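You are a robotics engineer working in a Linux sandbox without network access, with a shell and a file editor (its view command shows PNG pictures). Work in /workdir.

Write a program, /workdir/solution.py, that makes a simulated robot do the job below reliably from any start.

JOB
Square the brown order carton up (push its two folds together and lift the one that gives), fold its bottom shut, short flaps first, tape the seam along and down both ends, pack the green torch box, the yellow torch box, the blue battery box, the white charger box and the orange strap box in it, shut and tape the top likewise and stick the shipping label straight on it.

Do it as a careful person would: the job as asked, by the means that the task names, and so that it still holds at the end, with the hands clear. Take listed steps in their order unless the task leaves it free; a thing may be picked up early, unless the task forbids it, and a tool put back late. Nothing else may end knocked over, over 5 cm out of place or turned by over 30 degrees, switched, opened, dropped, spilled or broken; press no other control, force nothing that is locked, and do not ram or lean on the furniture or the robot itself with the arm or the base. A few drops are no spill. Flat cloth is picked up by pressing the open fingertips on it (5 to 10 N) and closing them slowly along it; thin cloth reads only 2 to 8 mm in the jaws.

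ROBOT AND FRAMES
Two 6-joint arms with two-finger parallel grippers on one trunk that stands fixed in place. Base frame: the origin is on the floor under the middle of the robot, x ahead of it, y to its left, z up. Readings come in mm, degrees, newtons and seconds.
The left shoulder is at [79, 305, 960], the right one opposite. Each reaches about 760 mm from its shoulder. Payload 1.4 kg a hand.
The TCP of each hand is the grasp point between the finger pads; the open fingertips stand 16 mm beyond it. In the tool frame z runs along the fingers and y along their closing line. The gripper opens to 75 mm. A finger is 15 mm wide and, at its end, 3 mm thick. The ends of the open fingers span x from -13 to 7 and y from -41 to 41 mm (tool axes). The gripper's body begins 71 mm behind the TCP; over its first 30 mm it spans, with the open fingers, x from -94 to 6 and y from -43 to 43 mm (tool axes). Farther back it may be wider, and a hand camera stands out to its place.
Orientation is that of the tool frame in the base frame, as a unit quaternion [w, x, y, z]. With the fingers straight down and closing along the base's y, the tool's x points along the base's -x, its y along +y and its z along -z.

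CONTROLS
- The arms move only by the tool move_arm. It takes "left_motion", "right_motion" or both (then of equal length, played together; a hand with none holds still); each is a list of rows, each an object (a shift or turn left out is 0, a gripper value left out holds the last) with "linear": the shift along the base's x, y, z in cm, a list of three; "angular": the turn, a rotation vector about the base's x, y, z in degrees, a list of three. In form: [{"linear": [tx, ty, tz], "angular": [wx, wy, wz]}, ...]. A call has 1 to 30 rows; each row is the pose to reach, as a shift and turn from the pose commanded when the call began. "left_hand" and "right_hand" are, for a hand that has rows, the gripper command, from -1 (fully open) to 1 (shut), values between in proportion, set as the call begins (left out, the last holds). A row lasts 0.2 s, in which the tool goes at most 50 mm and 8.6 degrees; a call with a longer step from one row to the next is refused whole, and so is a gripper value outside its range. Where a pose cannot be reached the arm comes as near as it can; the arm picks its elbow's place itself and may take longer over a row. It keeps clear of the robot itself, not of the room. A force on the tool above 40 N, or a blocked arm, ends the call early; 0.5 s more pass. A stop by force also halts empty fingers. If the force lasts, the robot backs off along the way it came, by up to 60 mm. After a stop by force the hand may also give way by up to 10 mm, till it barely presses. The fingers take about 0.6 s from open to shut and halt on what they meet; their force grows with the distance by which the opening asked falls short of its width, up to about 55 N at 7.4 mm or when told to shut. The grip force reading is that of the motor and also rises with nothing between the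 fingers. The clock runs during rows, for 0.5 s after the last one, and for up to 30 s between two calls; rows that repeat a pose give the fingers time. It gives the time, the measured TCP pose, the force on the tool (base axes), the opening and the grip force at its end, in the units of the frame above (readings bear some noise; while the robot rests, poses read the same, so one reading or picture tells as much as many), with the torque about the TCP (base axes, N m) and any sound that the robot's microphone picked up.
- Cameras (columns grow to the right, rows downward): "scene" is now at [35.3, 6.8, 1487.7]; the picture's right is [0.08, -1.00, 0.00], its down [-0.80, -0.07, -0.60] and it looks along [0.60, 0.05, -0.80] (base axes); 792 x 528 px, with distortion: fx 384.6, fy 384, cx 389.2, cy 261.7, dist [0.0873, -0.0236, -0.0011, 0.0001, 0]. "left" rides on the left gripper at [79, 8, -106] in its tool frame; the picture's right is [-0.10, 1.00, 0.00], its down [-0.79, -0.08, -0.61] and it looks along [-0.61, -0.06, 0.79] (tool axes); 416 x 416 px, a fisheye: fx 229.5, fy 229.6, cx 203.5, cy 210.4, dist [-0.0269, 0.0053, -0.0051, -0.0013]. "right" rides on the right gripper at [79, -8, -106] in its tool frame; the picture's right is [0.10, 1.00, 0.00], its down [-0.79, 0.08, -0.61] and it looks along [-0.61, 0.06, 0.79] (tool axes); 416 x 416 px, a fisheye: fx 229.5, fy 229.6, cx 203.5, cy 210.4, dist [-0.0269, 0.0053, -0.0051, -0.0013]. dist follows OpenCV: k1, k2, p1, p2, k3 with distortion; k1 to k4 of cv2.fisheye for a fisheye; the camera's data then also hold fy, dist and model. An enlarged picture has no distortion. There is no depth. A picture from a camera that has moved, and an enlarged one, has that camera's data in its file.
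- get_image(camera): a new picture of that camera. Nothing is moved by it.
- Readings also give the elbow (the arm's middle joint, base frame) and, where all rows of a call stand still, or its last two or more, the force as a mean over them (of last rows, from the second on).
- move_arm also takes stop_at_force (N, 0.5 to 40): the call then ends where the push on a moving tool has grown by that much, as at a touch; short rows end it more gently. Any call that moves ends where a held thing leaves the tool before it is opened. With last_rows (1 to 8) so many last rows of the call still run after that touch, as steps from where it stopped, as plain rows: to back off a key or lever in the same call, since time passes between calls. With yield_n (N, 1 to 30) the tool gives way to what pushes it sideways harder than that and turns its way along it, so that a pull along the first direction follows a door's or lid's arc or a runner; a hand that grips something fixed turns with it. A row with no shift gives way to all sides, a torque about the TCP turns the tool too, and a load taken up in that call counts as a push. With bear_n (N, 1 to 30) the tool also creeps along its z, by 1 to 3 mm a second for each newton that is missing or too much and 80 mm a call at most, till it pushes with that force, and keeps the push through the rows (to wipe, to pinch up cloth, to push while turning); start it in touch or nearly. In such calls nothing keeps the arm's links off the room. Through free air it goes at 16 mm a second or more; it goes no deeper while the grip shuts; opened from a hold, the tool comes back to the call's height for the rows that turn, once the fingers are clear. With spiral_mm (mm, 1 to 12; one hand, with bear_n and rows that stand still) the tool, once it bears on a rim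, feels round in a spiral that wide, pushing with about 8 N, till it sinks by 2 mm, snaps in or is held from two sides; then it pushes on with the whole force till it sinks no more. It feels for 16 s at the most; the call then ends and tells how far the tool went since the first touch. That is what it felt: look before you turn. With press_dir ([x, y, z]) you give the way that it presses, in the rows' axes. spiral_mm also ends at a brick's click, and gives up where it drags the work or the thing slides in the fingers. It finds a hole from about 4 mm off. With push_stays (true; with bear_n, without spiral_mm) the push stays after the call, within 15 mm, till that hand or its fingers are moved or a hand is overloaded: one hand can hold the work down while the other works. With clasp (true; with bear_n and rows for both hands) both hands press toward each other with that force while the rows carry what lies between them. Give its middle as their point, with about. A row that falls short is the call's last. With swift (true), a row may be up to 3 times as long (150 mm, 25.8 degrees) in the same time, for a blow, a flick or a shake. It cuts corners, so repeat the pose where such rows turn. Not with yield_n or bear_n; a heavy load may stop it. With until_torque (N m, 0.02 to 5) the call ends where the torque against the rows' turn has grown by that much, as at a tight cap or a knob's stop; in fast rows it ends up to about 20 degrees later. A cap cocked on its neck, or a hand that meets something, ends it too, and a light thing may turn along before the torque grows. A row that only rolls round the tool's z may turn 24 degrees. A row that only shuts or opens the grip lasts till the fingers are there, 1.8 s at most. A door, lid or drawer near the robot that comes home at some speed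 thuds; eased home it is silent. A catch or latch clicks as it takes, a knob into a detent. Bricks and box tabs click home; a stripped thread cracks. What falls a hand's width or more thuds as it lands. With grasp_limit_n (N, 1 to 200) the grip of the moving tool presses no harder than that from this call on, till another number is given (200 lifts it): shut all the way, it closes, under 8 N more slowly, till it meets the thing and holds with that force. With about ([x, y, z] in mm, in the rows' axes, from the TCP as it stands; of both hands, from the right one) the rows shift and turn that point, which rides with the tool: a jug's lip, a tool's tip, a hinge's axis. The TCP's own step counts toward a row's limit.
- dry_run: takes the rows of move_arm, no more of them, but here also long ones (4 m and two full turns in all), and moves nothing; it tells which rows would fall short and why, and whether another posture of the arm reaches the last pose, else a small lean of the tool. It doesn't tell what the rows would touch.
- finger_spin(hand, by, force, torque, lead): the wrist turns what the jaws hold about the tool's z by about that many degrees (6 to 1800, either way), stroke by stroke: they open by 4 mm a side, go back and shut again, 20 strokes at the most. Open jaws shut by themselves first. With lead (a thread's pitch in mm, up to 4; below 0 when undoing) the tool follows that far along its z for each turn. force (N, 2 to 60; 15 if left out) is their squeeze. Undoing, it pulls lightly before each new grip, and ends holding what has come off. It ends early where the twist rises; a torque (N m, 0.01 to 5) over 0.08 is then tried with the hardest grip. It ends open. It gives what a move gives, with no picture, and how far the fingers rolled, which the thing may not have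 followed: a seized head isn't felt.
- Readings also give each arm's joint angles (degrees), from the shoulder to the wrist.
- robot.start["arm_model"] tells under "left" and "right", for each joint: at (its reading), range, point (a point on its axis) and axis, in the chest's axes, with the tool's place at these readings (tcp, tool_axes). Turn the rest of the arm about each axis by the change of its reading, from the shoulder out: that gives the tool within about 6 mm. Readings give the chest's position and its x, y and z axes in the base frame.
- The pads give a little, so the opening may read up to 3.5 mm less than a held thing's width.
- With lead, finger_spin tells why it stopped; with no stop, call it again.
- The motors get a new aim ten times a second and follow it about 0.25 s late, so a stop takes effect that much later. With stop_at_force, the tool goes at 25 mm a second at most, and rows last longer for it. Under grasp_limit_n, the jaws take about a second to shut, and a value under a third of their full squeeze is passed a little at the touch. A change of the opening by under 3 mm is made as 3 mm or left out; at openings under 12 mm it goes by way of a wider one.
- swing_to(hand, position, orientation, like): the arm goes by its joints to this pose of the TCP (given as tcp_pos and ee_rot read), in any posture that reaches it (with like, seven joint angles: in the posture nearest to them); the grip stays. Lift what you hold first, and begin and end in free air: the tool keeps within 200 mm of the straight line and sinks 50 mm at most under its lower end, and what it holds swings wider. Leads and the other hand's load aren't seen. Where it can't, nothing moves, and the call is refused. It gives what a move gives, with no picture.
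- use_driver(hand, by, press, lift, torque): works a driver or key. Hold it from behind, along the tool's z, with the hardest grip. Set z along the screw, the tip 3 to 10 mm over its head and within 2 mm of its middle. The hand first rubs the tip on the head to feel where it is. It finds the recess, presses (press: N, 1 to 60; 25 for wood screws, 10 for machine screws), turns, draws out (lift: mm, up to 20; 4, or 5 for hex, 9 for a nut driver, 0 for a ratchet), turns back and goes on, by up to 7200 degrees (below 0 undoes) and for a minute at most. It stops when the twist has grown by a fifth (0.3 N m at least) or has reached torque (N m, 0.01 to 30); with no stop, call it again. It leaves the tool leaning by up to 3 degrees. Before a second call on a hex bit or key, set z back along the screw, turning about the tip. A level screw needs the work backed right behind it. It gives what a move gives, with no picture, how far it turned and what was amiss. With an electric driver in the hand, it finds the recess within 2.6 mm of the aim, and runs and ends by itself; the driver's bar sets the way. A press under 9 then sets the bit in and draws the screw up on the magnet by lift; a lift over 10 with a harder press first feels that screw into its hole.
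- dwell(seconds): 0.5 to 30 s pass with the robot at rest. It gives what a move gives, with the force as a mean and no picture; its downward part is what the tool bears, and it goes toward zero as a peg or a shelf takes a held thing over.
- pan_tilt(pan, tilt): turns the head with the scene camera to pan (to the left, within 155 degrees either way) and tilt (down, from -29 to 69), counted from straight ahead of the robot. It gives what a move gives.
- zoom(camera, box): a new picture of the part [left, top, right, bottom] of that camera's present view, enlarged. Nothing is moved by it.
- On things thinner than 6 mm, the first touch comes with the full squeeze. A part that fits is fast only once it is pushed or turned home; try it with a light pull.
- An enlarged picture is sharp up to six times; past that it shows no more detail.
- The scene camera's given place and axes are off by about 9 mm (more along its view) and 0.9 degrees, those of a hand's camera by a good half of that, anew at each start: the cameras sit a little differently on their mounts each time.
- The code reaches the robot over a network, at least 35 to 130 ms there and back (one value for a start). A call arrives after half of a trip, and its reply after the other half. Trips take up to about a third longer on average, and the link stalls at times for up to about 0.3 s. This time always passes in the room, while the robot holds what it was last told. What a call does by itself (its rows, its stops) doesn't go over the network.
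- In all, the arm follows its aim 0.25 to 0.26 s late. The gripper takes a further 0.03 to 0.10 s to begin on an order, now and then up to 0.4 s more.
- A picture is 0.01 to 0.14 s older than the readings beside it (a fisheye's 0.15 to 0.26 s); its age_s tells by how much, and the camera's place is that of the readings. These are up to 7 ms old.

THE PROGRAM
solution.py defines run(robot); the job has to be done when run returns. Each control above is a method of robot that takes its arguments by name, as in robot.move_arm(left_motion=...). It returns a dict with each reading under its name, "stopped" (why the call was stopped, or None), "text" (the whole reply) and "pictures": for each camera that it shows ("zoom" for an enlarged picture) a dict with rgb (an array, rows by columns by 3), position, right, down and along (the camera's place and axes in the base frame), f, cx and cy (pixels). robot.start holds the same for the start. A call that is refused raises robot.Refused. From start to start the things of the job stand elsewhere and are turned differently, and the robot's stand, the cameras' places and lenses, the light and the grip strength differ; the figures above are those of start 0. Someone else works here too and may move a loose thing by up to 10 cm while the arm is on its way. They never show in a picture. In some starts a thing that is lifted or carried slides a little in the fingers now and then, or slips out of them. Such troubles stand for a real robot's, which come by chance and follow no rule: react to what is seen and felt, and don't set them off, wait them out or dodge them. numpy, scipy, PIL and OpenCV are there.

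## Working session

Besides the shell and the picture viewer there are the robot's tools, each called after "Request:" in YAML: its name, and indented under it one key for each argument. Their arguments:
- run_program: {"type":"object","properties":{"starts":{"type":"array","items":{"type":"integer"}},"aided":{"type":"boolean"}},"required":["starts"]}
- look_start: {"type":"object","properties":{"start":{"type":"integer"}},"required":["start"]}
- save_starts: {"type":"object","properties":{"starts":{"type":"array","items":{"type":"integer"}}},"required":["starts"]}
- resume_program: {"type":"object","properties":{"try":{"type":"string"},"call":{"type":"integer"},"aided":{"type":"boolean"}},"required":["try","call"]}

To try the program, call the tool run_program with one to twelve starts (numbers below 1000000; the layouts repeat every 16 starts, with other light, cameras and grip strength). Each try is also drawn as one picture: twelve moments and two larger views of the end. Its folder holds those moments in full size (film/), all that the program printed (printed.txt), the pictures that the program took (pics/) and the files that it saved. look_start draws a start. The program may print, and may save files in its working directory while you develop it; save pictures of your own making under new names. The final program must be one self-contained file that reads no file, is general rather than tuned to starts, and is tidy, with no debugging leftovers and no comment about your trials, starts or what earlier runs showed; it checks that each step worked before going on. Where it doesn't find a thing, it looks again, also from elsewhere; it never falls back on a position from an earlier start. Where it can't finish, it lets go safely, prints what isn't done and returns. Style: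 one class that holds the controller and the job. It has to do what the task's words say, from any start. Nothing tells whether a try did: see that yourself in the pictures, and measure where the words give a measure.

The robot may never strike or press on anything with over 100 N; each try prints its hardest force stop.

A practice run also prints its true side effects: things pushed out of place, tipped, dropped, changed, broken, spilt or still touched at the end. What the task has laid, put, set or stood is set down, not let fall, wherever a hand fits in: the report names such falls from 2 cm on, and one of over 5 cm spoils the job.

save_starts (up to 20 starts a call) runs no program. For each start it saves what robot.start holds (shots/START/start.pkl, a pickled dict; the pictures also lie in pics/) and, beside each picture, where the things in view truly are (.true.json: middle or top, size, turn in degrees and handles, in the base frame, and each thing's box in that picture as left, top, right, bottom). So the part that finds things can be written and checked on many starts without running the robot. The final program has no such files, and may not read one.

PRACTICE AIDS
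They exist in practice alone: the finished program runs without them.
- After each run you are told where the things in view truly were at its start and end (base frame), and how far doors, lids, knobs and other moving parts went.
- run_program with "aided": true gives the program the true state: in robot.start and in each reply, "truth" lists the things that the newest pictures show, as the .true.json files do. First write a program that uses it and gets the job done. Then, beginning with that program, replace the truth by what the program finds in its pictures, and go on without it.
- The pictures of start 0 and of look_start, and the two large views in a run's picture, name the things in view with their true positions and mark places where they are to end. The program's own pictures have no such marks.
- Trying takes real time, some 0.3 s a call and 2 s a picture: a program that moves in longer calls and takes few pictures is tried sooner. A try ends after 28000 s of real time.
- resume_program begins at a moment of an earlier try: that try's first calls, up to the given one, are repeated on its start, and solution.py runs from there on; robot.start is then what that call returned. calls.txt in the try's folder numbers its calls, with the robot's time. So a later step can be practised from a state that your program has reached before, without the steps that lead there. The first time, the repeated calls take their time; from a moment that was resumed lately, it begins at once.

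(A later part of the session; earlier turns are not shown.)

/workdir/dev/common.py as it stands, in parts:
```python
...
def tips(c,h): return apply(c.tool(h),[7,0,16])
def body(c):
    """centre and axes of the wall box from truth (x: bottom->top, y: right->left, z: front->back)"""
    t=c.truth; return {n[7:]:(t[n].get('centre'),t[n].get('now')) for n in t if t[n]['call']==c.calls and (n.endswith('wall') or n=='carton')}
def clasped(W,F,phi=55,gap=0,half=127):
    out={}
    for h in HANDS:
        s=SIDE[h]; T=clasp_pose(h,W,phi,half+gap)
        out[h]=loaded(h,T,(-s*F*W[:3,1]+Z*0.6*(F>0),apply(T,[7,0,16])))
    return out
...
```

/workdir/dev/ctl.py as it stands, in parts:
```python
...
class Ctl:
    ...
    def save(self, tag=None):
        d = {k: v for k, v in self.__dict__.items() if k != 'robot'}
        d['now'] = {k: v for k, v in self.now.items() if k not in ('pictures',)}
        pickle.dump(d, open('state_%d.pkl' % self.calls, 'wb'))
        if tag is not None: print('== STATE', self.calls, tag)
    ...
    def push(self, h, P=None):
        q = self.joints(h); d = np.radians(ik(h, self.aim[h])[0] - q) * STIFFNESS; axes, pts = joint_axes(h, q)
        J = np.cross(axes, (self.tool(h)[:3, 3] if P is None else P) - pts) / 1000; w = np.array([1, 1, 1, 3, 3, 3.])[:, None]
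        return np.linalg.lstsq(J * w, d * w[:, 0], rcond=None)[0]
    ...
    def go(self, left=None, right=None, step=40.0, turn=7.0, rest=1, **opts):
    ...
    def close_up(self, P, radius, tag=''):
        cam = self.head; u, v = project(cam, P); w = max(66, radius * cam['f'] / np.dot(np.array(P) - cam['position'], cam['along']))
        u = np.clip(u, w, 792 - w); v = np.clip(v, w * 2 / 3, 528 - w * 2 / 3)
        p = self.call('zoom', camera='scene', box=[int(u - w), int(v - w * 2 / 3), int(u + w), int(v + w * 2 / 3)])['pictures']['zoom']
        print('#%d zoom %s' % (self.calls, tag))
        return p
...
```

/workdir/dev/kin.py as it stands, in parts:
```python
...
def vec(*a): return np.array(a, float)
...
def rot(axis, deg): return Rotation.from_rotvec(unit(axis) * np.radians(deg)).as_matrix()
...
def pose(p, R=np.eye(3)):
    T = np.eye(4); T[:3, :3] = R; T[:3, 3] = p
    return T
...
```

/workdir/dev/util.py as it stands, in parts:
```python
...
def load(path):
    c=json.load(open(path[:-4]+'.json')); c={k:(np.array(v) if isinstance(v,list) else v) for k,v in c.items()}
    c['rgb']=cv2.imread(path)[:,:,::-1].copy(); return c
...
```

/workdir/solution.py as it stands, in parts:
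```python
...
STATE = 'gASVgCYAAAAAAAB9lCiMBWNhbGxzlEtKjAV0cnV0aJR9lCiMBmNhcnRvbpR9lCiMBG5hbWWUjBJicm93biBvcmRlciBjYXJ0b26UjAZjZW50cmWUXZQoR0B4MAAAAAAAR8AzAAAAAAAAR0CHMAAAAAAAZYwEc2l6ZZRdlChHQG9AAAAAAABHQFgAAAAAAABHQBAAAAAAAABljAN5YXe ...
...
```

```bash
cd /workdir; ls; ls dev; ls runs | tail -30; cat dev/kin.py
```

```text
dev
pics
runs
shots
solution.py
start0
tmp
common.py
ctl.py
e1.py
e2.py
e2b.py
e2c.py
e3.py
e3b.py
e4.py
e5.py
e6.py
e7.py
e7b.py
e8.py
kin.py
mk.py
sheet.py
util.py
002_start6
003_start8
004_start8
005_start8
006_start8
007_start8
008_start8
009_start0
010_start8
011_start8
012_start8
013_start8
014_start8
015_start14
016_start14
017_start14
018_start14
019_start14
020_start14
021_start14
022_start14
023_start14
024_start14
import numpy as np, cv2, pickle, base64, json
from scipy.spatial.transform import Rotation
np.set_printoptions(precision=1, suppress=True, linewidth=200)
TABLE = 740.0
X, Y, Z = np.eye(3)
SIDE = {'left': 1.0, 'right': -1.0}
LOW = np.array([-148.0, -88.0, 2.0, -88.0, 2.0, -118.0])
HIGH = np.array([173.0, 118.0, 175.0, 88.0, 178.0, 118.0])
WRIST_TO_TCP = np.array([44.0, 0.0, 166.3])

def vec(*a): return np.array(a, float)
def unit(v): return np.asarray(v, float) / np.linalg.norm(v)
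def rot(axis, deg): return Rotation.from_rotvec(unit(axis) * np.radians(deg)).as_matrix()
def rotvec(R): return np.degrees(Rotation.from_matrix(R).as_rotvec())
def from_rotvec(v): return Rotation.from_rotvec(np.radians(v)).as_matrix()
def frame(z, x):
    z = unit(z); x = unit(np.asarray(x, float) - z * np.dot(x, z))
    return np.column_stack([x, np.cross(z, x), z])
def pose(p, R=np.eye(3)):
    T = np.eye(4); T[:3, :3] = R; T[:3, 3] = p
    return T
def inv(T): return pose(-T[:3, :3].T @ T[:3, 3], T[:3, :3].T)
def apply(T, p): return np.asarray(p, float) @ T[:3, :3].T + T[:3, 3]
def shifted(T, d): return pose(T[:3, 3] + d, T[:3, :3])
def blend(A, B, t):
    return pose(A[:3, 3] + t * (B[:3, 3] - A[:3, 3]), from_rotvec(t * rotvec(B[:3, :3] @ A[:3, :3].T)) @ A[:3, :3])
def gap(A, B):
    return np.linalg.norm(A[:3, 3] - B[:3, 3]), np.linalg.norm(rotvec(B[:3, :3] @ A[:3, :3].T))

def chain(hand, q):
    s = -SIDE[hand]
    R = rot(Z, s * q[0]); p = vec(60, 300 * SIDE[hand], 960) + R @ vec(20, 0, 0); pts = [p]
    for a, link in zip(q[1:4], (vec(0, 0, 264), vec(-60, 0, 245), vec(0, 0, 74))):
        R = R @ rot(Y, a); p = p + R @ link; pts.append(p)
    R = R @ rot(X, s * (q[4] - 90)) @ rot(Z, s * q[5])
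    return pts, pose(p + R @ WRIST_TO_TCP, R)
def fk(hand, q): return chain(hand, q)[1]
def ik(hand, T):
    """joint angles and the least distance (deg) from a joint's end; negative where out of reach"""
    s = -SIDE[hand]; R = T[:3, :3]
    w = T[:3, 3] - R @ WRIST_TO_TCP - vec(60, 300 * SIDE[hand], 960)
    yaw = np.arctan2(w[1], w[0]); c, n = np.cos(yaw), np.sin(yaw)
    M = np.array([[c, n, 0], [-n, c, 0], [0, 0, 1]]) @ R
    side = -np.arcsin(np.clip(M[1, 2], -1, 1)); pitch = np.arctan2(M[0, 2], M[2, 2])
    if pitch < -1.2: pitch += 2 * np.pi
    roll = np.arctan2(M[1, 0], M[1, 1])
    r, h = np.hypot(w[0], w[1]) - 20 - 74 * np.sin(pitch), w[2] - 74 * np.cos(pitch)
    a, b, off = 264.0, np.hypot(60, 245), np.arctan2(60, 245)
    d = np.hypot(r, h); cb = (d * d - a * a - b * b) / (2 * a * b)
    bend = np.arccos(np.clip(cb, -1, 1))
    q2 = np.arctan2(r, h) - np.arctan2(b * np.sin(bend), a + b * np.cos(bend))
    q3 = bend + off
    q = np.degrees([s * yaw, q2, q3, pitch - q2 - q3, np.pi / 2 + s * side, s * roll])
    return q, min((q - LOW).min(), (HIGH - q).min(), (a + b - d) * 0.7)

def project(cam, P):
    d = np.asarray(P, float) - cam['position']
    x, y, z = d @ cam['right'], d @ cam['down'], d @ cam['along']
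    k = cam.get('dist')
    if cam.get('model') == 'fisheye':
        r = np.hypot(x, y) + 1e-9; t = np.arctan2(r, z); t2 = t * t
        s = t * (1 + t2 * (k[0] + t2 * (k[1] + t2 * (k[2] + t2 * k[3])))) / r
        x, y = x * s, y * s
    else:
        x, y = x / z, y / z
        if k is not None:
            r2 = x * x + y * y; s = 1 + r2 * (k[0] + r2 * (k[1] + r2 * k[4]))
            x, y = x * s + 2 * k[2] * x * y + k[3] * (r2 + 2 * x * x), y * s + k[2] * (r2 + 2 * y * y) + 2 * k[3] * x * y
    return np.stack([cam['cx'] + cam['f'] * x, cam['cy'] + cam.get('fy', cam['f']) * y], -1)
def rays(cam, uv):
    uv = np.asarray(uv, float)
    xd, yd = (uv[..., 0] - cam['cx']) / cam['f'], (uv[..., 1] - cam['cy']) / cam.get('fy', cam['f'])
    k = cam.get('dist'); x, y, z = xd, yd, np.ones_like(xd)
    if cam.get('model') == 'fisheye':
        r = np.hypot(xd, yd) + 1e-9; t = r
        for _ in range(8):
            t2 = t * t; t = r / (1 + t2 * (k[0] + t2 * (k[1] + t2 * (k[2] + t2 * k[3]))))
        x, y, z = xd / r * np.sin(t), yd / r * np.sin(t), np.cos(t)
    elif k is not None:
        for _ in range(8):
            r2 = x * x + y * y; s = 1 + r2 * (k[0] + r2 * (k[1] + r2 * k[4]))
            x, y = (xd - 2 * k[2] * x * y - k[3] * (r2 + 2 * x * x)) / s, (yd - k[2] * (r2 + 2 * y * y) - 2 * k[3] * x * y) / s
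    d = x[..., None] * cam['right'] + y[..., None] * cam['down'] + z[..., None] * cam['along']
    return d / np.linalg.norm(d, axis=-1, keepdims=True)
def on_plane(cam, uv, z):
    d = rays(cam, uv)
    return cam['position'] + d * ((z - cam['position'][2]) / d[..., 2])[..., None]

STIFFNESS = np.array([80.0, 80.0, 80.0, 10.0, 10.0, 10.0])
def joint_axes(hand, q):
    s = -SIDE[hand]; pts, T = chain(hand, q)
    R1 = rot(Z, s * q[0]); R4 = R1 @ rot(Y, q[1] + q[2] + q[3])
    axes = [s * Z, R1[:, 1], R1[:, 1], R1[:, 1], s * R4[:, 0], s * T[:3, 2]]
    return np.array(axes), np.array([vec(60, 300 * SIDE[hand], 960), pts[0], pts[1], pts[2], pts[3], pts[3]])
def loaded(hand, T, *pushes):
    """the pose to command so that the tool rests at T while it gives each (force, point) to the world"""
    q = ik(hand, T)[0]; axes, pts = joint_axes(hand, q)
    tau = sum(np.einsum('ij,ij->i', axes, np.cross(np.asarray(p) - pts, F)) for F, p in pushes) / 1000
    return fk(hand, q + np.degrees(tau / STIFFNESS))
```

```bash
cd /workdir; cat dev/ctl.py dev/common.py dev/mk.py
```

```text
HANDS = ('left', 'right')
class Ctl:
    def __init__(self, robot, state=None):
        self.robot = robot; self.calls = 0; self.truth = {}; self.verbose = True
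        self.now = dict(robot.start)
        self.aim = {}
        if state:
            self.__dict__.update(pickle.loads(base64.b64decode(state)))
        else:
            self.note(robot.start)
            self.aim = {h: self.tool(h) for h in HANDS}
    def save(self, tag=None):
        d = {k: v for k, v in self.__dict__.items() if k != 'robot'}
        d['now'] = {k: v for k, v in self.now.items() if k not in ('pictures',)}
        pickle.dump(d, open('state_%d.pkl' % self.calls, 'wb'))
        if tag is not None: print('== STATE', self.calls, tag)
    def note(self, r):
        self.now.update({k: v for k, v in r.items() if k != 'pictures'})
        for t in r.get('truth') or []: self.truth[t['name'].replace('brown order ', '')] = dict(t, call=self.calls)
    def call(self, name, **k):
        self.save(); self.calls += 1
        r = getattr(self.robot, name)(**k); self.note(r)
        return r
    def tool(self, h):
        w, x, y, z = self.now[h + '_ee_rot']
        return pose(self.now[h + '_tcp_pos'], Rotation.from_quat([x, y, z, w]).as_matrix())
    def joints(self, h): return np.delete(np.array(self.now[h + '_joint angles'], float), 2)
    def force(self, h): return np.array(self.now[h + '_ft_force'], float)
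    def width(self, h): return self.now[h + '_grip_width']
    def push(self, h, P=None):
        q = self.joints(h); d = np.radians(ik(h, self.aim[h])[0] - q) * STIFFNESS; axes, pts = joint_axes(h, q)
        J = np.cross(axes, (self.tool(h)[:3, 3] if P is None else P) - pts) / 1000; w = np.array([1, 1, 1, 3, 3, 3.])[:, None]
        return np.linalg.lstsq(J * w, d * w[:, 0], rcond=None)[0]
    def show(self, hands, tag=''):
        for h in hands:
            T, A = self.tool(h), self.aim[h]
            print('#%d %s %s p' % (self.calls, tag, h[0]), T[:3, 3], 'e', T[:3, 3] - A[:3, 3], 'F', self.force(h), 'P', self.push(h),
                  'w', self.width(h), 'q', self.joints(h).round().astype(int))
    def play(self, rows, grip=None, tag='', **opts):
        """rows: {hand: [poses]}"""
        n = len(next(iter(rows.values())))
        for i in range(0, n, 30):
            k = dict(opts)
            for h, ps in rows.items():
                A = self.aim[h]
                k[h + '_motion'] = [{'linear': ((T[:3, 3] - A[:3, 3]) / 10).tolist(), 'angular': rotvec(T[:3, :3] @ A[:3, :3].T).tolist()} for T in ps[i:i + 30]]
                if grip and h in grip: k[h + '_hand'] = float(np.clip(1 - grip[h] / 37.5, -1, 1))
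            r = self.call('move_arm', **k)
            short = [key for key in r if 'out of reach' in key]
            extra = [l for l in r['text'].split('\n') if not any(l.startswith(a) for a in ('clock', 'left_', 'right_', 'chest', 'head', 'left joints', 'right joints'))]
            if extra: print('   !', extra)
            if r['stopped'] or short:
                print('   STOPPED', r['stopped'])
                for h in rows: self.aim[h] = self.tool(h)
                self.show(rows, tag)
                return False
            for h, ps in rows.items(): self.aim[h] = ps[min(i + 30, n) - 1]
        if self.verbose: self.show(rows, tag)
        return True
    def go(self, left=None, right=None, step=40.0, turn=7.0, rest=1, **opts):
        ways = {h: (w if isinstance(w, list) else [w]) for h, w in (('left', left), ('right', right)) if w is not None}
        rows = {h: [] for h in ways}; at = {h: self.aim[h] for h in ways}
        for i in range(max(len(w) for w in ways.values())):
            to = {h: w[min(i, len(w) - 1)] for h, w in ways.items()}
            n = max(1, int(np.ceil(max(max(gap(at[h], to[h])[0] / step, gap(at[h], to[h])[1] / turn) for h in ways) - 1e-6)))
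            for h in ways: rows[h] += [blend(at[h], to[h], (j + 1) / n) for j in range(n)]
            at = to
        for h in ways:
            rows[h] += [rows[h][-1]] * rest
            m = min(ik(h, T)[1] for T in rows[h])
            if m < 1: print('   margin', h, m)
        return self.play(rows, **opts)
    def arc(self, h, T, start=None, step=35.0, turn=6.5):
        """poses along a straight line in joint space"""
        A = self.aim[h] if start is None else start
        a = ik(h, A)[0]; b = ik(h, T)[0] if np.ndim(T) == 2 else np.array(T, float)
        ps = [fk(h, a + (b - a) * t) for t in np.linspace(0, 1, 21)]
        n = max(1, int(np.ceil(20 * max(max(gap(p, q)[0] / step, gap(p, q)[1] / turn) for p, q in zip(ps, ps[1:])))))
        return [fk(h, a + (b - a) * (i + 1) / n) for i in range(n)]
    def grip(self, left=None, right=None, rest=4, **opts):
        g = {h: w for h, w in (('left', left), ('right', right)) if w is not None}
        return self.play({h: [self.aim[h]] * rest for h in g}, grip=g, **opts)
    def look(self, camera='scene'):
        p = self.call('get_image', camera=camera)['pictures'][camera]
        if camera == 'scene': self.head = {k: v for k, v in p.items() if k != 'rgb'}
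        print('#%d picture %s' % (self.calls, camera))
        return p
    def close_up(self, P, radius, tag=''):
        cam = self.head; u, v = project(cam, P); w = max(66, radius * cam['f'] / np.dot(np.array(P) - cam['position'], cam['along']))
        u = np.clip(u, w, 792 - w); v = np.clip(v, w * 2 / 3, 528 - w * 2 / 3)
        p = self.call('zoom', camera='scene', box=[int(u - w), int(v - w * 2 / 3), int(u + w), int(v + w * 2 / 3)])['pictures']['zoom']
        print('#%d zoom %s' % (self.calls, tag))
        return p
    def zoom(self, camera, box):
        p = self.call('zoom', camera=camera, box=box)['pictures']['zoom']; print('#%d zoom %s' % (self.calls, camera)); return p
    def tell(self, *words):
        for n, t in self.truth.items():
            if t['call'] == self.calls and any(w in n for w in words):
                print('     T', n, {k: v for k, v in t.items() if k not in ('name', 'call', 'moves', 'shut_open', 'box')})
    def angles(self):
        print('     A', ', '.join('%s %g' % (''.join(w[0] if w != 'back' else 'k' for w in n.split()[1:]), t['now']) for n, t in sorted(self.truth.items()) if t['call'] == self.calls and 'now' in t),
              [(t.get('centre', t.get('top')), t.get('yaw'), t.get('tilt'), t['size']) for n, t in self.truth.items() if t['call'] == self.calls and n in ('carton',)])
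PARK={h:fk(h,[-45,0,88,80,90,-20]) for h in HANDS}
def tip_pose(tip,R,y=0.0,x=-3.0): return pose(np.asarray(tip)-R@vec(x,y,16),R)
def settle(c,h,T,n=2,tol=1.0,axes=(1,1,1)):
    for _ in range(n):
        e=(T[:3,3]-c.tool(h)[:3,3])*np.array(axes)
        if np.linalg.norm(e)<tol: break
        c.go(**{h:shifted(c.aim[h],e)},rest=2)
ROLLER=vec(141.5,-50.5,0)
def gunpose(P,t,delta,n=-Z):
    g=n*np.cos(np.radians(delta))-t*np.sin(np.radians(delta)); gz=unit(np.cross(g,-t*np.cos(np.radians(delta))-n*np.sin(np.radians(delta)))); R=np.column_stack([g,np.cross(gz,g),gz])
    return pose(P-R@ROLLER,R)
def hand_cam(c,h):
    T=c.tool(h); s=SIDE[h]; R=T[:3,:3]
    return dict(position=apply(T,[79,8*s,-106]),right=R@unit([-0.1*s,1,0]),down=R@unit([-0.79,-0.08*s,-0.61]),along=R@unit([-0.61,-0.06*s,0.79]),f=229.5,cx=203.5,cy=210.4,model='fisheye',dist=[-0.0269,0.0053,-0.0051,-0.0013])
def hand_zoom(c,h,P,radius,tag=''):
    cam=hand_cam(c,h); u,v=project(cam,P); w=np.clip(radius*229.5/np.linalg.norm(P-cam['position']),35,200)
    u=np.clip(u,w,416-w); v=np.clip(v,w,416-w)
    return c.zoom(h,[int(u-w),int(v-w),int(u+w),int(v+w)])
def carton_frame(c):
    ins=c.truth['carton inside']; yaw=(ins['yaw']+180)%180-90
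    C=pose(vec(*ins['top'][:2],740),rot(Z,yaw)); return shifted(C,C[:3,0]*42)
def clasp_pose(h,W,phi=55,half=127,off=(0,0,0)):
    s=SIDE[h]; f=np.radians(phi); R=frame([np.cos(f),-s*np.sin(f),0],[-np.sin(f),-s*np.cos(f),0])
    return W@pose(vec(0,s*half,0)+off-R@vec(7,0,16),R)
def tips(c,h): return apply(c.tool(h),[7,0,16])
def body(c):
    """centre and axes of the wall box from truth (x: bottom->top, y: right->left, z: front->back)"""
    t=c.truth; return {n[7:]:(t[n].get('centre'),t[n].get('now')) for n in t if t[n]['call']==c.calls and (n.endswith('wall') or n=='carton')}
def clasped(W,F,phi=55,gap=0,half=127):
    out={}
    for h in HANDS:
        s=SIDE[h]; T=clasp_pose(h,W,phi,half+gap)
        out[h]=loaded(h,T,(-s*F*W[:3,1]+Z*0.6*(F>0),apply(T,[7,0,16])))
    return out
def seq(ps): return {h:[p[h] for p in ps] for h in HANDS}
import sys, base64, os
# usage: mk.py exp.py [state.pkl]
d=os.path.dirname(os.path.abspath(__file__))
src=''.join(open(os.path.join(d,f)).read()+'\n' for f in ('kin.py','ctl.py'))
if os.path.exists(d+'/common.py'): src+=open(d+'/common.py').read()+'\n'
st='None'
if len(sys.argv)>2: st=repr(base64.b64encode(open(sys.argv[2],'rb').read()).decode())
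src+='STATE = '+st+'\n'+open(sys.argv[1]).read()
open('/workdir/solution.py','w').write(src)
compile(src,'s','exec')
```

```bash
cd /workdir; cat dev/e7.py dev/e7b.py dev/e8.py
```

```text
def run(robot):
    c=Ctl(robot,STATE)
    c.go(left=c.arc('left',PARK['left']),right=c.arc('right',PARK['right']),grip={'left':0,'right':0})
    c.look()
    C=carton_frame(c); RC=C[:3,:3]; mid=apply(C,[0,-120,60]); lean=rot(Y,-20); shift=40-C[1,3]
    def both(F,a,t=10,tl=15,dy=0,down=2.5,up=0,d=9):
        fold=vec(0,dy-127-180*np.cos(np.radians(a)),4+180*np.sin(np.radians(a))); u=unit(vec(0,dy+127,4)-fold); R=rot(X,t)@lean@frame(-Z,-X)
        T=C@pose(fold+R@vec(-4,-5,d-16),R)
        tip=apply(C,[0,dy+129,up]); L1=tip_pose(tip,RC@rot(X,-tl)@lean@frame(-Z,-X),x=6)
        return dict(left=loaded('left',L1,(RC@(-F*u*vec(1,1,0.3)+vec(0,0,-down)),tip)),right=loaded('right',T,(RC@(F*u+vec(0,0,0.6 if a>2 else -1)),apply(C,fold))))
    b=both(0,2,8,8,down=0); L0=shifted(b['left'],RC@vec(0,18,0)); R0=shifted(b['right'],RC@vec(0,-16,0))
    c.go(left=c.arc('left',shifted(L0,vec(0,0,80))),right=c.arc('right',shifted(R0,vec(0,0,80))))
    c.go(left=[shifted(L0,vec(0,0,20)),shifted(L0,vec(0,0,-2))],right=[shifted(R0,vec(0,0,20)),shifted(R0,vec(0,0,-2))],step=10,rest=2)
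    c.go(**both(8,2,8,10),step=8,rest=2)
    c.go(**both(8,8,10,12),step=8,rest=0);c.go(**both(10,22,12,20),step=8,rest=1)
    c.close_up(mid,300); c.angles(); c.save('lifted')
    for F in (22,26,30):
        ok=c.go(**both(F,22,12,20),step=8,rest=3)
        c.close_up(mid,300); c.angles()
        if not ok or c.truth['carton back wall']['now']<172: break
    c.go(**both(6,28,10,20),step=12,rest=2)
    for a,t,tl,f,up in ((45,5,20,0,0),(55,0,25,0,7),(70,-5,35,0.5,7),(85,-10,45,1,7),(100,-15,50,1,7)):
        c.go(**both(4,a,t,tl,f*shift,0,up),step=10,rest=2)
        c.close_up(mid,300); c.angles()
    c.save('100')
    c.go(**both(0,55,0,40,shift,0,7),step=10,rest=3)
    c.close_up(mid,300); c.angles(); c.tell('carton')
    c.save('free')
def run(robot):
    c=Ctl(robot,STATE); c.verbose=False
    C=pose([379,103,740],rot(Z,1)); RC=C[:3,:3]; mid=apply(C,[0,-60,60]); lean=rot(Y,-20); shift=-100
    def both(F,a,dy=shift,down=0,up=10,d=12):
        t=np.interp(a,[30,55,100,125],[8,0,-15,-20]); tl=np.interp(a,[55,100,125],[30,50,62])
        fold=vec(0,dy-127-180*np.cos(np.radians(a)),4+180*np.sin(np.radians(a))); u=unit(vec(0,dy+127,4)-fold); R=rot(X,t)@lean@frame(-Z,-X)
        T=C@pose(fold+R@vec(-4,-5,d-16),R)
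        tip=apply(C,[0,dy+129,up]); L1=tip_pose(tip,RC@rot(X,-tl)@lean@frame(-Z,-X),x=6)
        return dict(left=loaded('left',L1,(RC@(-F*u*vec(1,1,0.3)+vec(0,0,-down)),tip)),right=loaded('right',T,(RC@(F*u+vec(0,0,0.6*(F>0))),apply(C,fold))))
    def sweep(a0,a1,F):
        ps=[both(F,a) for a in np.linspace(a0,a1,int(abs(a1-a0)/8)+2)]
        c.go(**{h:[p[h] for p in ps] for h in HANDS},step=20,rest=2)
    def see(tag):
        c.close_up(mid,300); t=c.truth; print('>>',tag,t['carton left wall']['now'],t['carton']['tilt'],t['carton']['centre'],'P',c.push('right'),c.push('left'),'tip',tips(c,'right'))
    sweep(100,100,4); see('100'); c.call('dwell',seconds=30); see('held 30 s')
    for a in (85,70,55,40,25):
        sweep(a+15,a,0); see('back %d'%a)
    sweep(25,90,4); see(90); sweep(90,125,4); see(125); c.call('dwell',seconds=10)
    for a in (105,85,65,45,25):
        sweep(a+20,a,0); see('back %d'%a)
def run(robot):
    c=Ctl(robot,STATE); c.verbose=False; c.calls+=1
    P=vec(388,-19,840); W=lambda P,p,yaw=4: pose(P,rot(Z,yaw)@rot(Y,p))
    F=12
    def see(t):
        c.close_up(P+vec(0,0,70),260); b=body(c); print('>>',t,b.get('left wall'),b.get('right wall'),b.get('back wall'),'gap %.1f'%np.linalg.norm(tips(c,'left')-tips(c,'right')),c.push('left'))
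    c.go(**clasped(W(P+vec(0,0,90),42),F),step=15,rest=1); see('up')
    for p in (45,48,54,66,90,120): c.go(**clasped(W(P+vec(0,0,90),p),F),step=10,turn=3,rest=1); see(p)
    c.save()
```

View /workdir/start0/pics/000_scene.png

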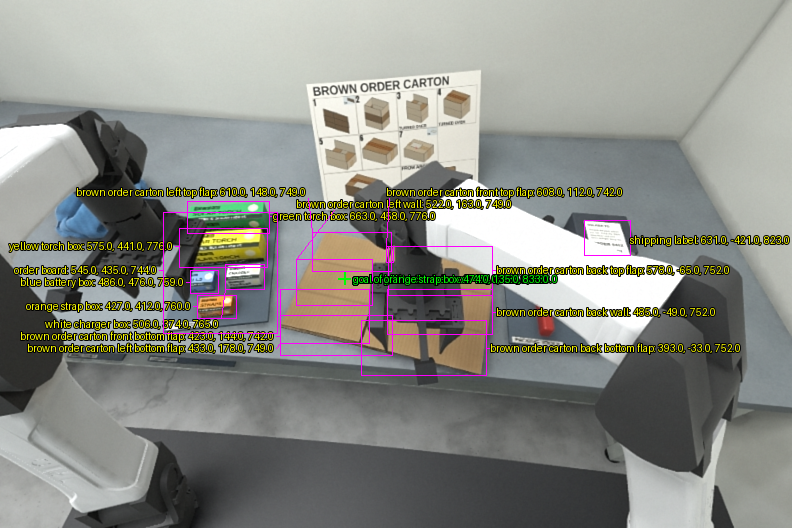

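```bash
cd /workdir; ls runs/024_start14 runs/024_start14/film; cat runs/024_start14/printed.txt | tail -30; cat runs/024_start14/calls.txt | tail -40; python3 -c "
import json
for t in json.load(open('shots/0/pics/000_scene.true.json')) if isinstance(json.load(open('shots/0/pics/000_scene.true.json')),list) else json.load(open('shots/0/pics/000_scene.true.json')).items(): print(t)
" | cut -c1-330
```

```text
runs/024_start14:
calls.txt
film
film.png
pics
printed.txt
solution.py
state_75.pkl
state_76.pkl
state_77.pkl
state_78.pkl
state_79.pkl
state_80.pkl
state_81.pkl
state_82.pkl
state_83.pkl
state_84.pkl
state_85.pkl
state_86.pkl
state_87.pkl
state_88.pkl
state_89.pkl

runs/024_start14/film:
00_119s.png
01_119s.png
02_126s.png
03_126s.png
04_126s.png
05_133s.png
06_133s.png
07_141s.png
08_141s.png
09_141s.png
10_146s.png
11_146s.png
#77 zoom 
>> up ([376.0, 107.0, 834.0], 90.0) ([392.0, -146.0, 834.0], 90.0) ([384.0, -20.0, 925.0], 90.0) gap 249.2 [  0.7 -11.1   0.2]
#79 zoom 
>> 45 ([376.0, 107.0, 834.0], 90.0) ([392.0, -146.0, 834.0], 90.0) ([384.0, -20.0, 925.0], 90.0) gap 249.2 [  0.3 -10.6   0.5]
#81 zoom 
>> 48 ([376.0, 107.0, 834.0], 89.9) ([392.0, -147.0, 834.0], 89.9) ([384.0, -20.0, 925.0], 90.1) gap 248.7 [  0.5 -10.5   0.5]
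#83 zoom 
>> 54 ([376.0, 106.0, 834.0], 89.6) ([392.0, -147.0, 834.0], 89.6) ([384.0, -21.0, 925.0], 90.4) gap 248.3 [  0.3 -10.1   0.3]
#85 zoom 
>> 66 ([376.0, 106.0, 834.0], 89.4) ([392.0, -147.0, 834.0], 89.4) ([384.0, -22.0, 925.0], 90.6) gap 248.4 [ 0.2 -9.6  0.3]
#87 zoom 
>> 90 ([374.0, 108.0, 834.0], 90.2) ([389.0, -146.0, 834.0], 90.2) ([381.0, -19.0, 925.0], 89.8) gap 215.5 [-0.4 -1.1 -0.2]
   margin right -1.588079166535394
#89 zoom 
>> 120 ([375.0, 101.0, 834.0], 86.2) ([389.0, -152.0, 833.0], 86.2) ([382.0, -31.0, 925.0], 93.8) gap 211.3 [ 0.  -0.4 -1.5]
50 102.4 s zoom
51 104.8 s move_arm
52 104.8 s zoom
53 107.2 s move_arm
54 107.2 s zoom
55 107.3 s get_image
56 108.7 s move_arm
57 111.8 s move_arm
58 115.6 s move_arm
59 115.7 s zoom
60 117.0 s move_arm
61 118.6 s move_arm
62 118.6 s zoom
63 120.2 s move_arm
64 120.3 s zoom
65 121.7 s move_arm
66 123.0 s move_arm
67 124.3 s move_arm
68 125.7 s move_arm
69 127.5 s move_arm
70 129.0 s move_arm
71 129.1 s zoom
72 130.7 s move_arm
73 130.7 s zoom
74 132.9 s move_arm
75 132.9 s zoom
76 134.9 s move_arm
77 134.9 s zoom
78 136.1 s move_arm
79 136.1 s zoom
80 137.3 s move_arm
81 137.4 s zoom
82 138.7 s move_arm
83 138.8 s zoom
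84 140.6 s move_arm
85 140.6 s zoom
86 143.4 s move_arm
87 143.4 s zoom
88 146.4 s move_arm
89 146.5 s zoom
('time_s', 0.0)
('things', [{'name': 'green torch box', 'centre': [663.0, 458.0, 776.0], 'size': [172.0, 56.0, 56.0], 'yaw': -79.0, 'tilt': 0, 'foot_top_z': [748.0, 804.0], 'box': [187, 201, 269, 233]}, {'name': 'brown order carton inside', 'top': [474.0, 135.0, 833.0], 'size': [238.0, 168.0], 'yaw': -100.0}, {'name': 'yellow torch box', 'centr
```

```bash
cd /workdir; cat > dev/e8.py <<'EOF'
def run(robot):
    c=Ctl(robot,STATE); c.verbose=False; c.calls+=1
    P=vec(386,-19,840); W=lambda P,p,yaw=4: pose(P,rot(Z,yaw)@rot(Y,p))
    F=10
    def see(t):
        c.close_up(P+vec(0,0,70),260); b=body(c); print('>>',t,b.get('left wall'),b.get('right wall'),b.get('back wall'),'gap %.1f'%np.linalg.norm(tips(c,'left')-tips(c,'right')),c.push('left'))
    c.go(**clasped(W(P+vec(0,0,20),42),0,gap=30),step=15,rest=2); see('free')
    c.go(**clasped(W(P+vec(0,0,20),30),0,gap=30),step=15,rest=2)
    P=vec(386,-19,850)
    c.go(**clasped(W(P,30),0,gap=5),step=15,rest=1)
    c.go(**clasped(W(P,30),F),step=8,rest=2); see('clasp')
    c.go(**clasped(W(P+vec(0,0,90),30),F),step=15,rest=1); see('up')
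    for p in (36,48,66,90,120): c.go(**clasped(W(P+vec(0,0,90),p),F),step=10,turn=3,rest=1); see(p)
    c.save()
EOF
python3 dev/mk.py dev/e8.py runs/024_start14/state_75.pkl; python3 - <<'EOF'
import pickle
d=pickle.load(open('/workdir/runs/024_start14/state_75.pkl','rb')); print(d['calls'],d['aim'])
EOF
```

```text
75 {'left': array([[-6.57065598e-01, -6.47086414e-01,  3.86709158e-01,
         3.58306839e+02],
       [-5.03685224e-01, -4.81187455e-03, -8.63873857e-01,
         1.02417569e+02],
       [ 5.60861832e-01, -7.62401481e-01, -3.22766148e-01,
         8.56582524e+02],
       [ 0.00000000e+00,  0.00000000e+00,  0.00000000e+00,
         1.00000000e+00]]), 'right': array([[-6.87053728e-01,  6.79625607e-01,  2.57033477e-01,
         3.72748835e+02],
       [ 4.07110504e-01,  6.70535664e-02,  9.10914297e-01,
        -1.39178924e+02],
       [ 6.01845671e-01,  7.30488092e-01, -3.22752126e-01,
         8.52620706e+02],
       [ 0.00000000e+00,  0.00000000e+00,  0.00000000e+00,
         1.00000000e+00]])}
```

Request:
resume_program:
  try: "024_start14"
  call: 75
  aided: true

```text
start 14: the program ran to its end; ended at 152 s after 18 calls; force stops 0; side effects: od carton back is still touched; picture: runs/025_start14/film.png
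truly, at the start (base frame, mm): green torch box middle [580.0, 355.0, 776.0], turned -90.0 degrees; brown order carton inside top [337.0, 103.0, 834.0], turned -89.0 degrees; yellow torch box middle [490.0, 355.0, 776.0], turned -90.0 degrees; blue battery box middle [410.0, 408.0, 759.0], turned -90.0 degrees; white charger box middle [409.0, 304.0, 765.0], turned -90.0 degrees; orange strap box middle [340.0, 357.0, 760.0], turned -90.0 degrees; shipping label middle [549.0, -468.0, 823.0], turned -81.0 degrees; brown order carton back bottom flap middle [287.0, -77.0, 752.0], turned to 0.1 degrees (shut 90.0, open 0.0); brown order carton back wall middle [381.0, -76.0, 752.0], turned to 178.0 degrees (shut 90.0, open 0.0); brown order carton front bottom flap middle [286.0, 103.0, 742.0], turned to -0.0 degrees (shut 90.0, open 0.0); brown order carton left bottom flap middle [289.0, 138.0, 749.0], turned to 0.1 degrees (shut 90.0, open 0.0); brown order carton left wall middle [379.0, 139.0, 749.0], turned to 2.0 degrees (shut 90.0, open 0.0); brown order carton back top flap middle [475.0, -75.0, 752.0], turned to 0.1 degrees (shut 90.0, open 0.0); order board middle [460.0, 356.0, 744.0], turned -90.0 degrees; brown order carton front top flap middle [473.0, 104.0, 742.0], turned to -0.0 degrees (shut 90.0, open 0.0); brown order carton left top flap middle [469.0, 139.0, 749.0], turned to 0.1 degrees (shut 90.0, open 0.0)
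truly, at the end (base frame, mm): brown order carton middle [370.0, -3.0, 742.0], turned -87.0 degrees; green torch box middle [580.0, 355.0, 776.0], turned -90.0 degrees; yellow torch box middle [490.0, 355.0, 776.0], turned -90.0 degrees; blue battery box middle [410.0, 408.0, 759.0], turned -90.0 degrees; white charger box middle [409.0, 304.0, 765.0], turned -90.0 degrees; orange strap box middle [340.0, 357.0, 760.0], turned -90.0 degrees; shipping label middle [549.0, -468.0, 823.0], turned -81.0 degrees; brown order carton right wall middle [379.0, -138.0, 833.0], turned to 84.3 degrees (shut 90.0, open 0.0); brown order carton left wall middle [363.0, 115.0, 833.0], turned to 84.3 degrees (shut 90.0, open 0.0); brown order carton back wall middle [371.0, -21.0, 925.0], turned to 95.7 degrees (shut 90.0, open 0.0); brown order carton right top flap middle [468.0, -133.0, 833.0], turned to -0.1 degrees (shut 90.0, open 0.0); brown order carton left top flap middle [453.0, 121.0, 833.0], turned to -0.6 degrees (shut 90.0, open 0.0); brown order carton back top flap middle [465.0, -15.0, 924.0], turned to 0.3 degrees (shut 90.0, open 0.0); brown order carton left bottom flap middle [273.0, 109.0, 833.0], turned to 0.0 degrees (shut 90.0, open 0.0); brown order carton right bottom flap middle [289.0, -144.0, 833.0], turned to -0.1 degrees (shut 90.0, open 0.0); brown order carton back bottom flap middle [278.0, -26.0, 924.0], turned to 0.1 degrees (shut 90.0, open 0.0)
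truly, parts that move: brown order carton back bottom flap turns from 90 (shut) to 0 (open) degrees: 0.1 at the start, 0.1 to 0.1 on the way, 0.1 at the end; brown order carton back wall turns from 90 (shut) to 0 (open) degrees: 178 at the start, 89.9 to 178 on the way, 95.7 at the end; brown order carton front bottom flap turns from 90 (shut) to 0 (open) degrees: -0 at the start, -0 to 0.8 on the way, 0.6 at the end; brown order carton left bottom flap turns from 90 (shut) to 0 (open) degrees: 0.1 at the start, 0 to 0.1 on the way, 0 at the end; brown order carton left wall turns from 90 (shut) to 0 (open) degrees: 2 at the start, 2 to 90.2 on the way, 84.3 at the end; brown order carton back top flap turns from 90 (shut) to 0 (open) degrees: 0.1 at the start, 0 to 0.3 on the way, 0.3 at the end; brown order carton front top flap turns from 90 (shut) to 0 (open) degrees: -0 at the start, -0 to -0 on the way, -0 at the end; brown order carton left top flap turns from 90 (shut) to 0 (open) degrees: 0.1 at the start, -0.7 to 0.1 on the way, -0.6 at the end
#78 zoom 
>> free ([376.0, 99.0, 833.0], 84.7) ([392.0, -154.0, 833.0], 84.7) ([385.0, -36.0, 925.0], 95.3) gap 313.6 [-1.   1.3  0.5]
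#82 zoom 
>> clasp ([376.0, 106.0, 834.0], 89.9) ([391.0, -147.0, 834.0], 89.9) ([383.0, -20.0, 926.0], 90.1) gap 250.2 [  1.5 -10.   -0.3]
#84 zoom 
>> up ([377.0, 107.0, 919.0], 89.6) ([392.0, -146.0, 921.0], 89.6) ([385.0, -19.0, 1012.0], 90.4) gap 250.6 [ 0.6 -9.1  0.8]
#86 zoom 
>> 36 ([364.0, 108.0, 834.0], 64.9) ([413.0, -126.0, 918.0], 64.9) ([389.0, -16.0, 967.0], 115.1) gap 229.9 [-0.5 -1.9  0.6]
#88 zoom 
>> 48 ([364.0, 109.0, 833.0], 65.8) ([401.0, -127.0, 919.0], 65.8) ([383.0, -15.0, 967.0], 114.2) gap 225.2 [-0.2 -1.1  0. ]
#90 zoom 
>> 66 ([363.0, 116.0, 833.0], 84.7) ([379.0, -138.0, 833.0], 84.7) ([371.0, -19.0, 925.0], 95.3) gap 219.1 [-0.1  0.7 -0.2]
#92 zoom 
>> 90 ([363.0, 115.0, 833.0], 84.1) ([379.0, -139.0, 833.0], 84.1) ([371.0, -21.0, 925.0], 95.9) gap 218.3 [ 0.1  0.4 -0.4]
   margin right -2.8821478121188875
#94 zoom 
>> 120 ([363.0, 115.0, 833.0], 84.3) ([379.0, -138.0, 833.0], 84.3) ([371.0, -21.0, 925.0], 95.7) gap 218.3 [ 0.2  0.  -0.6]
```

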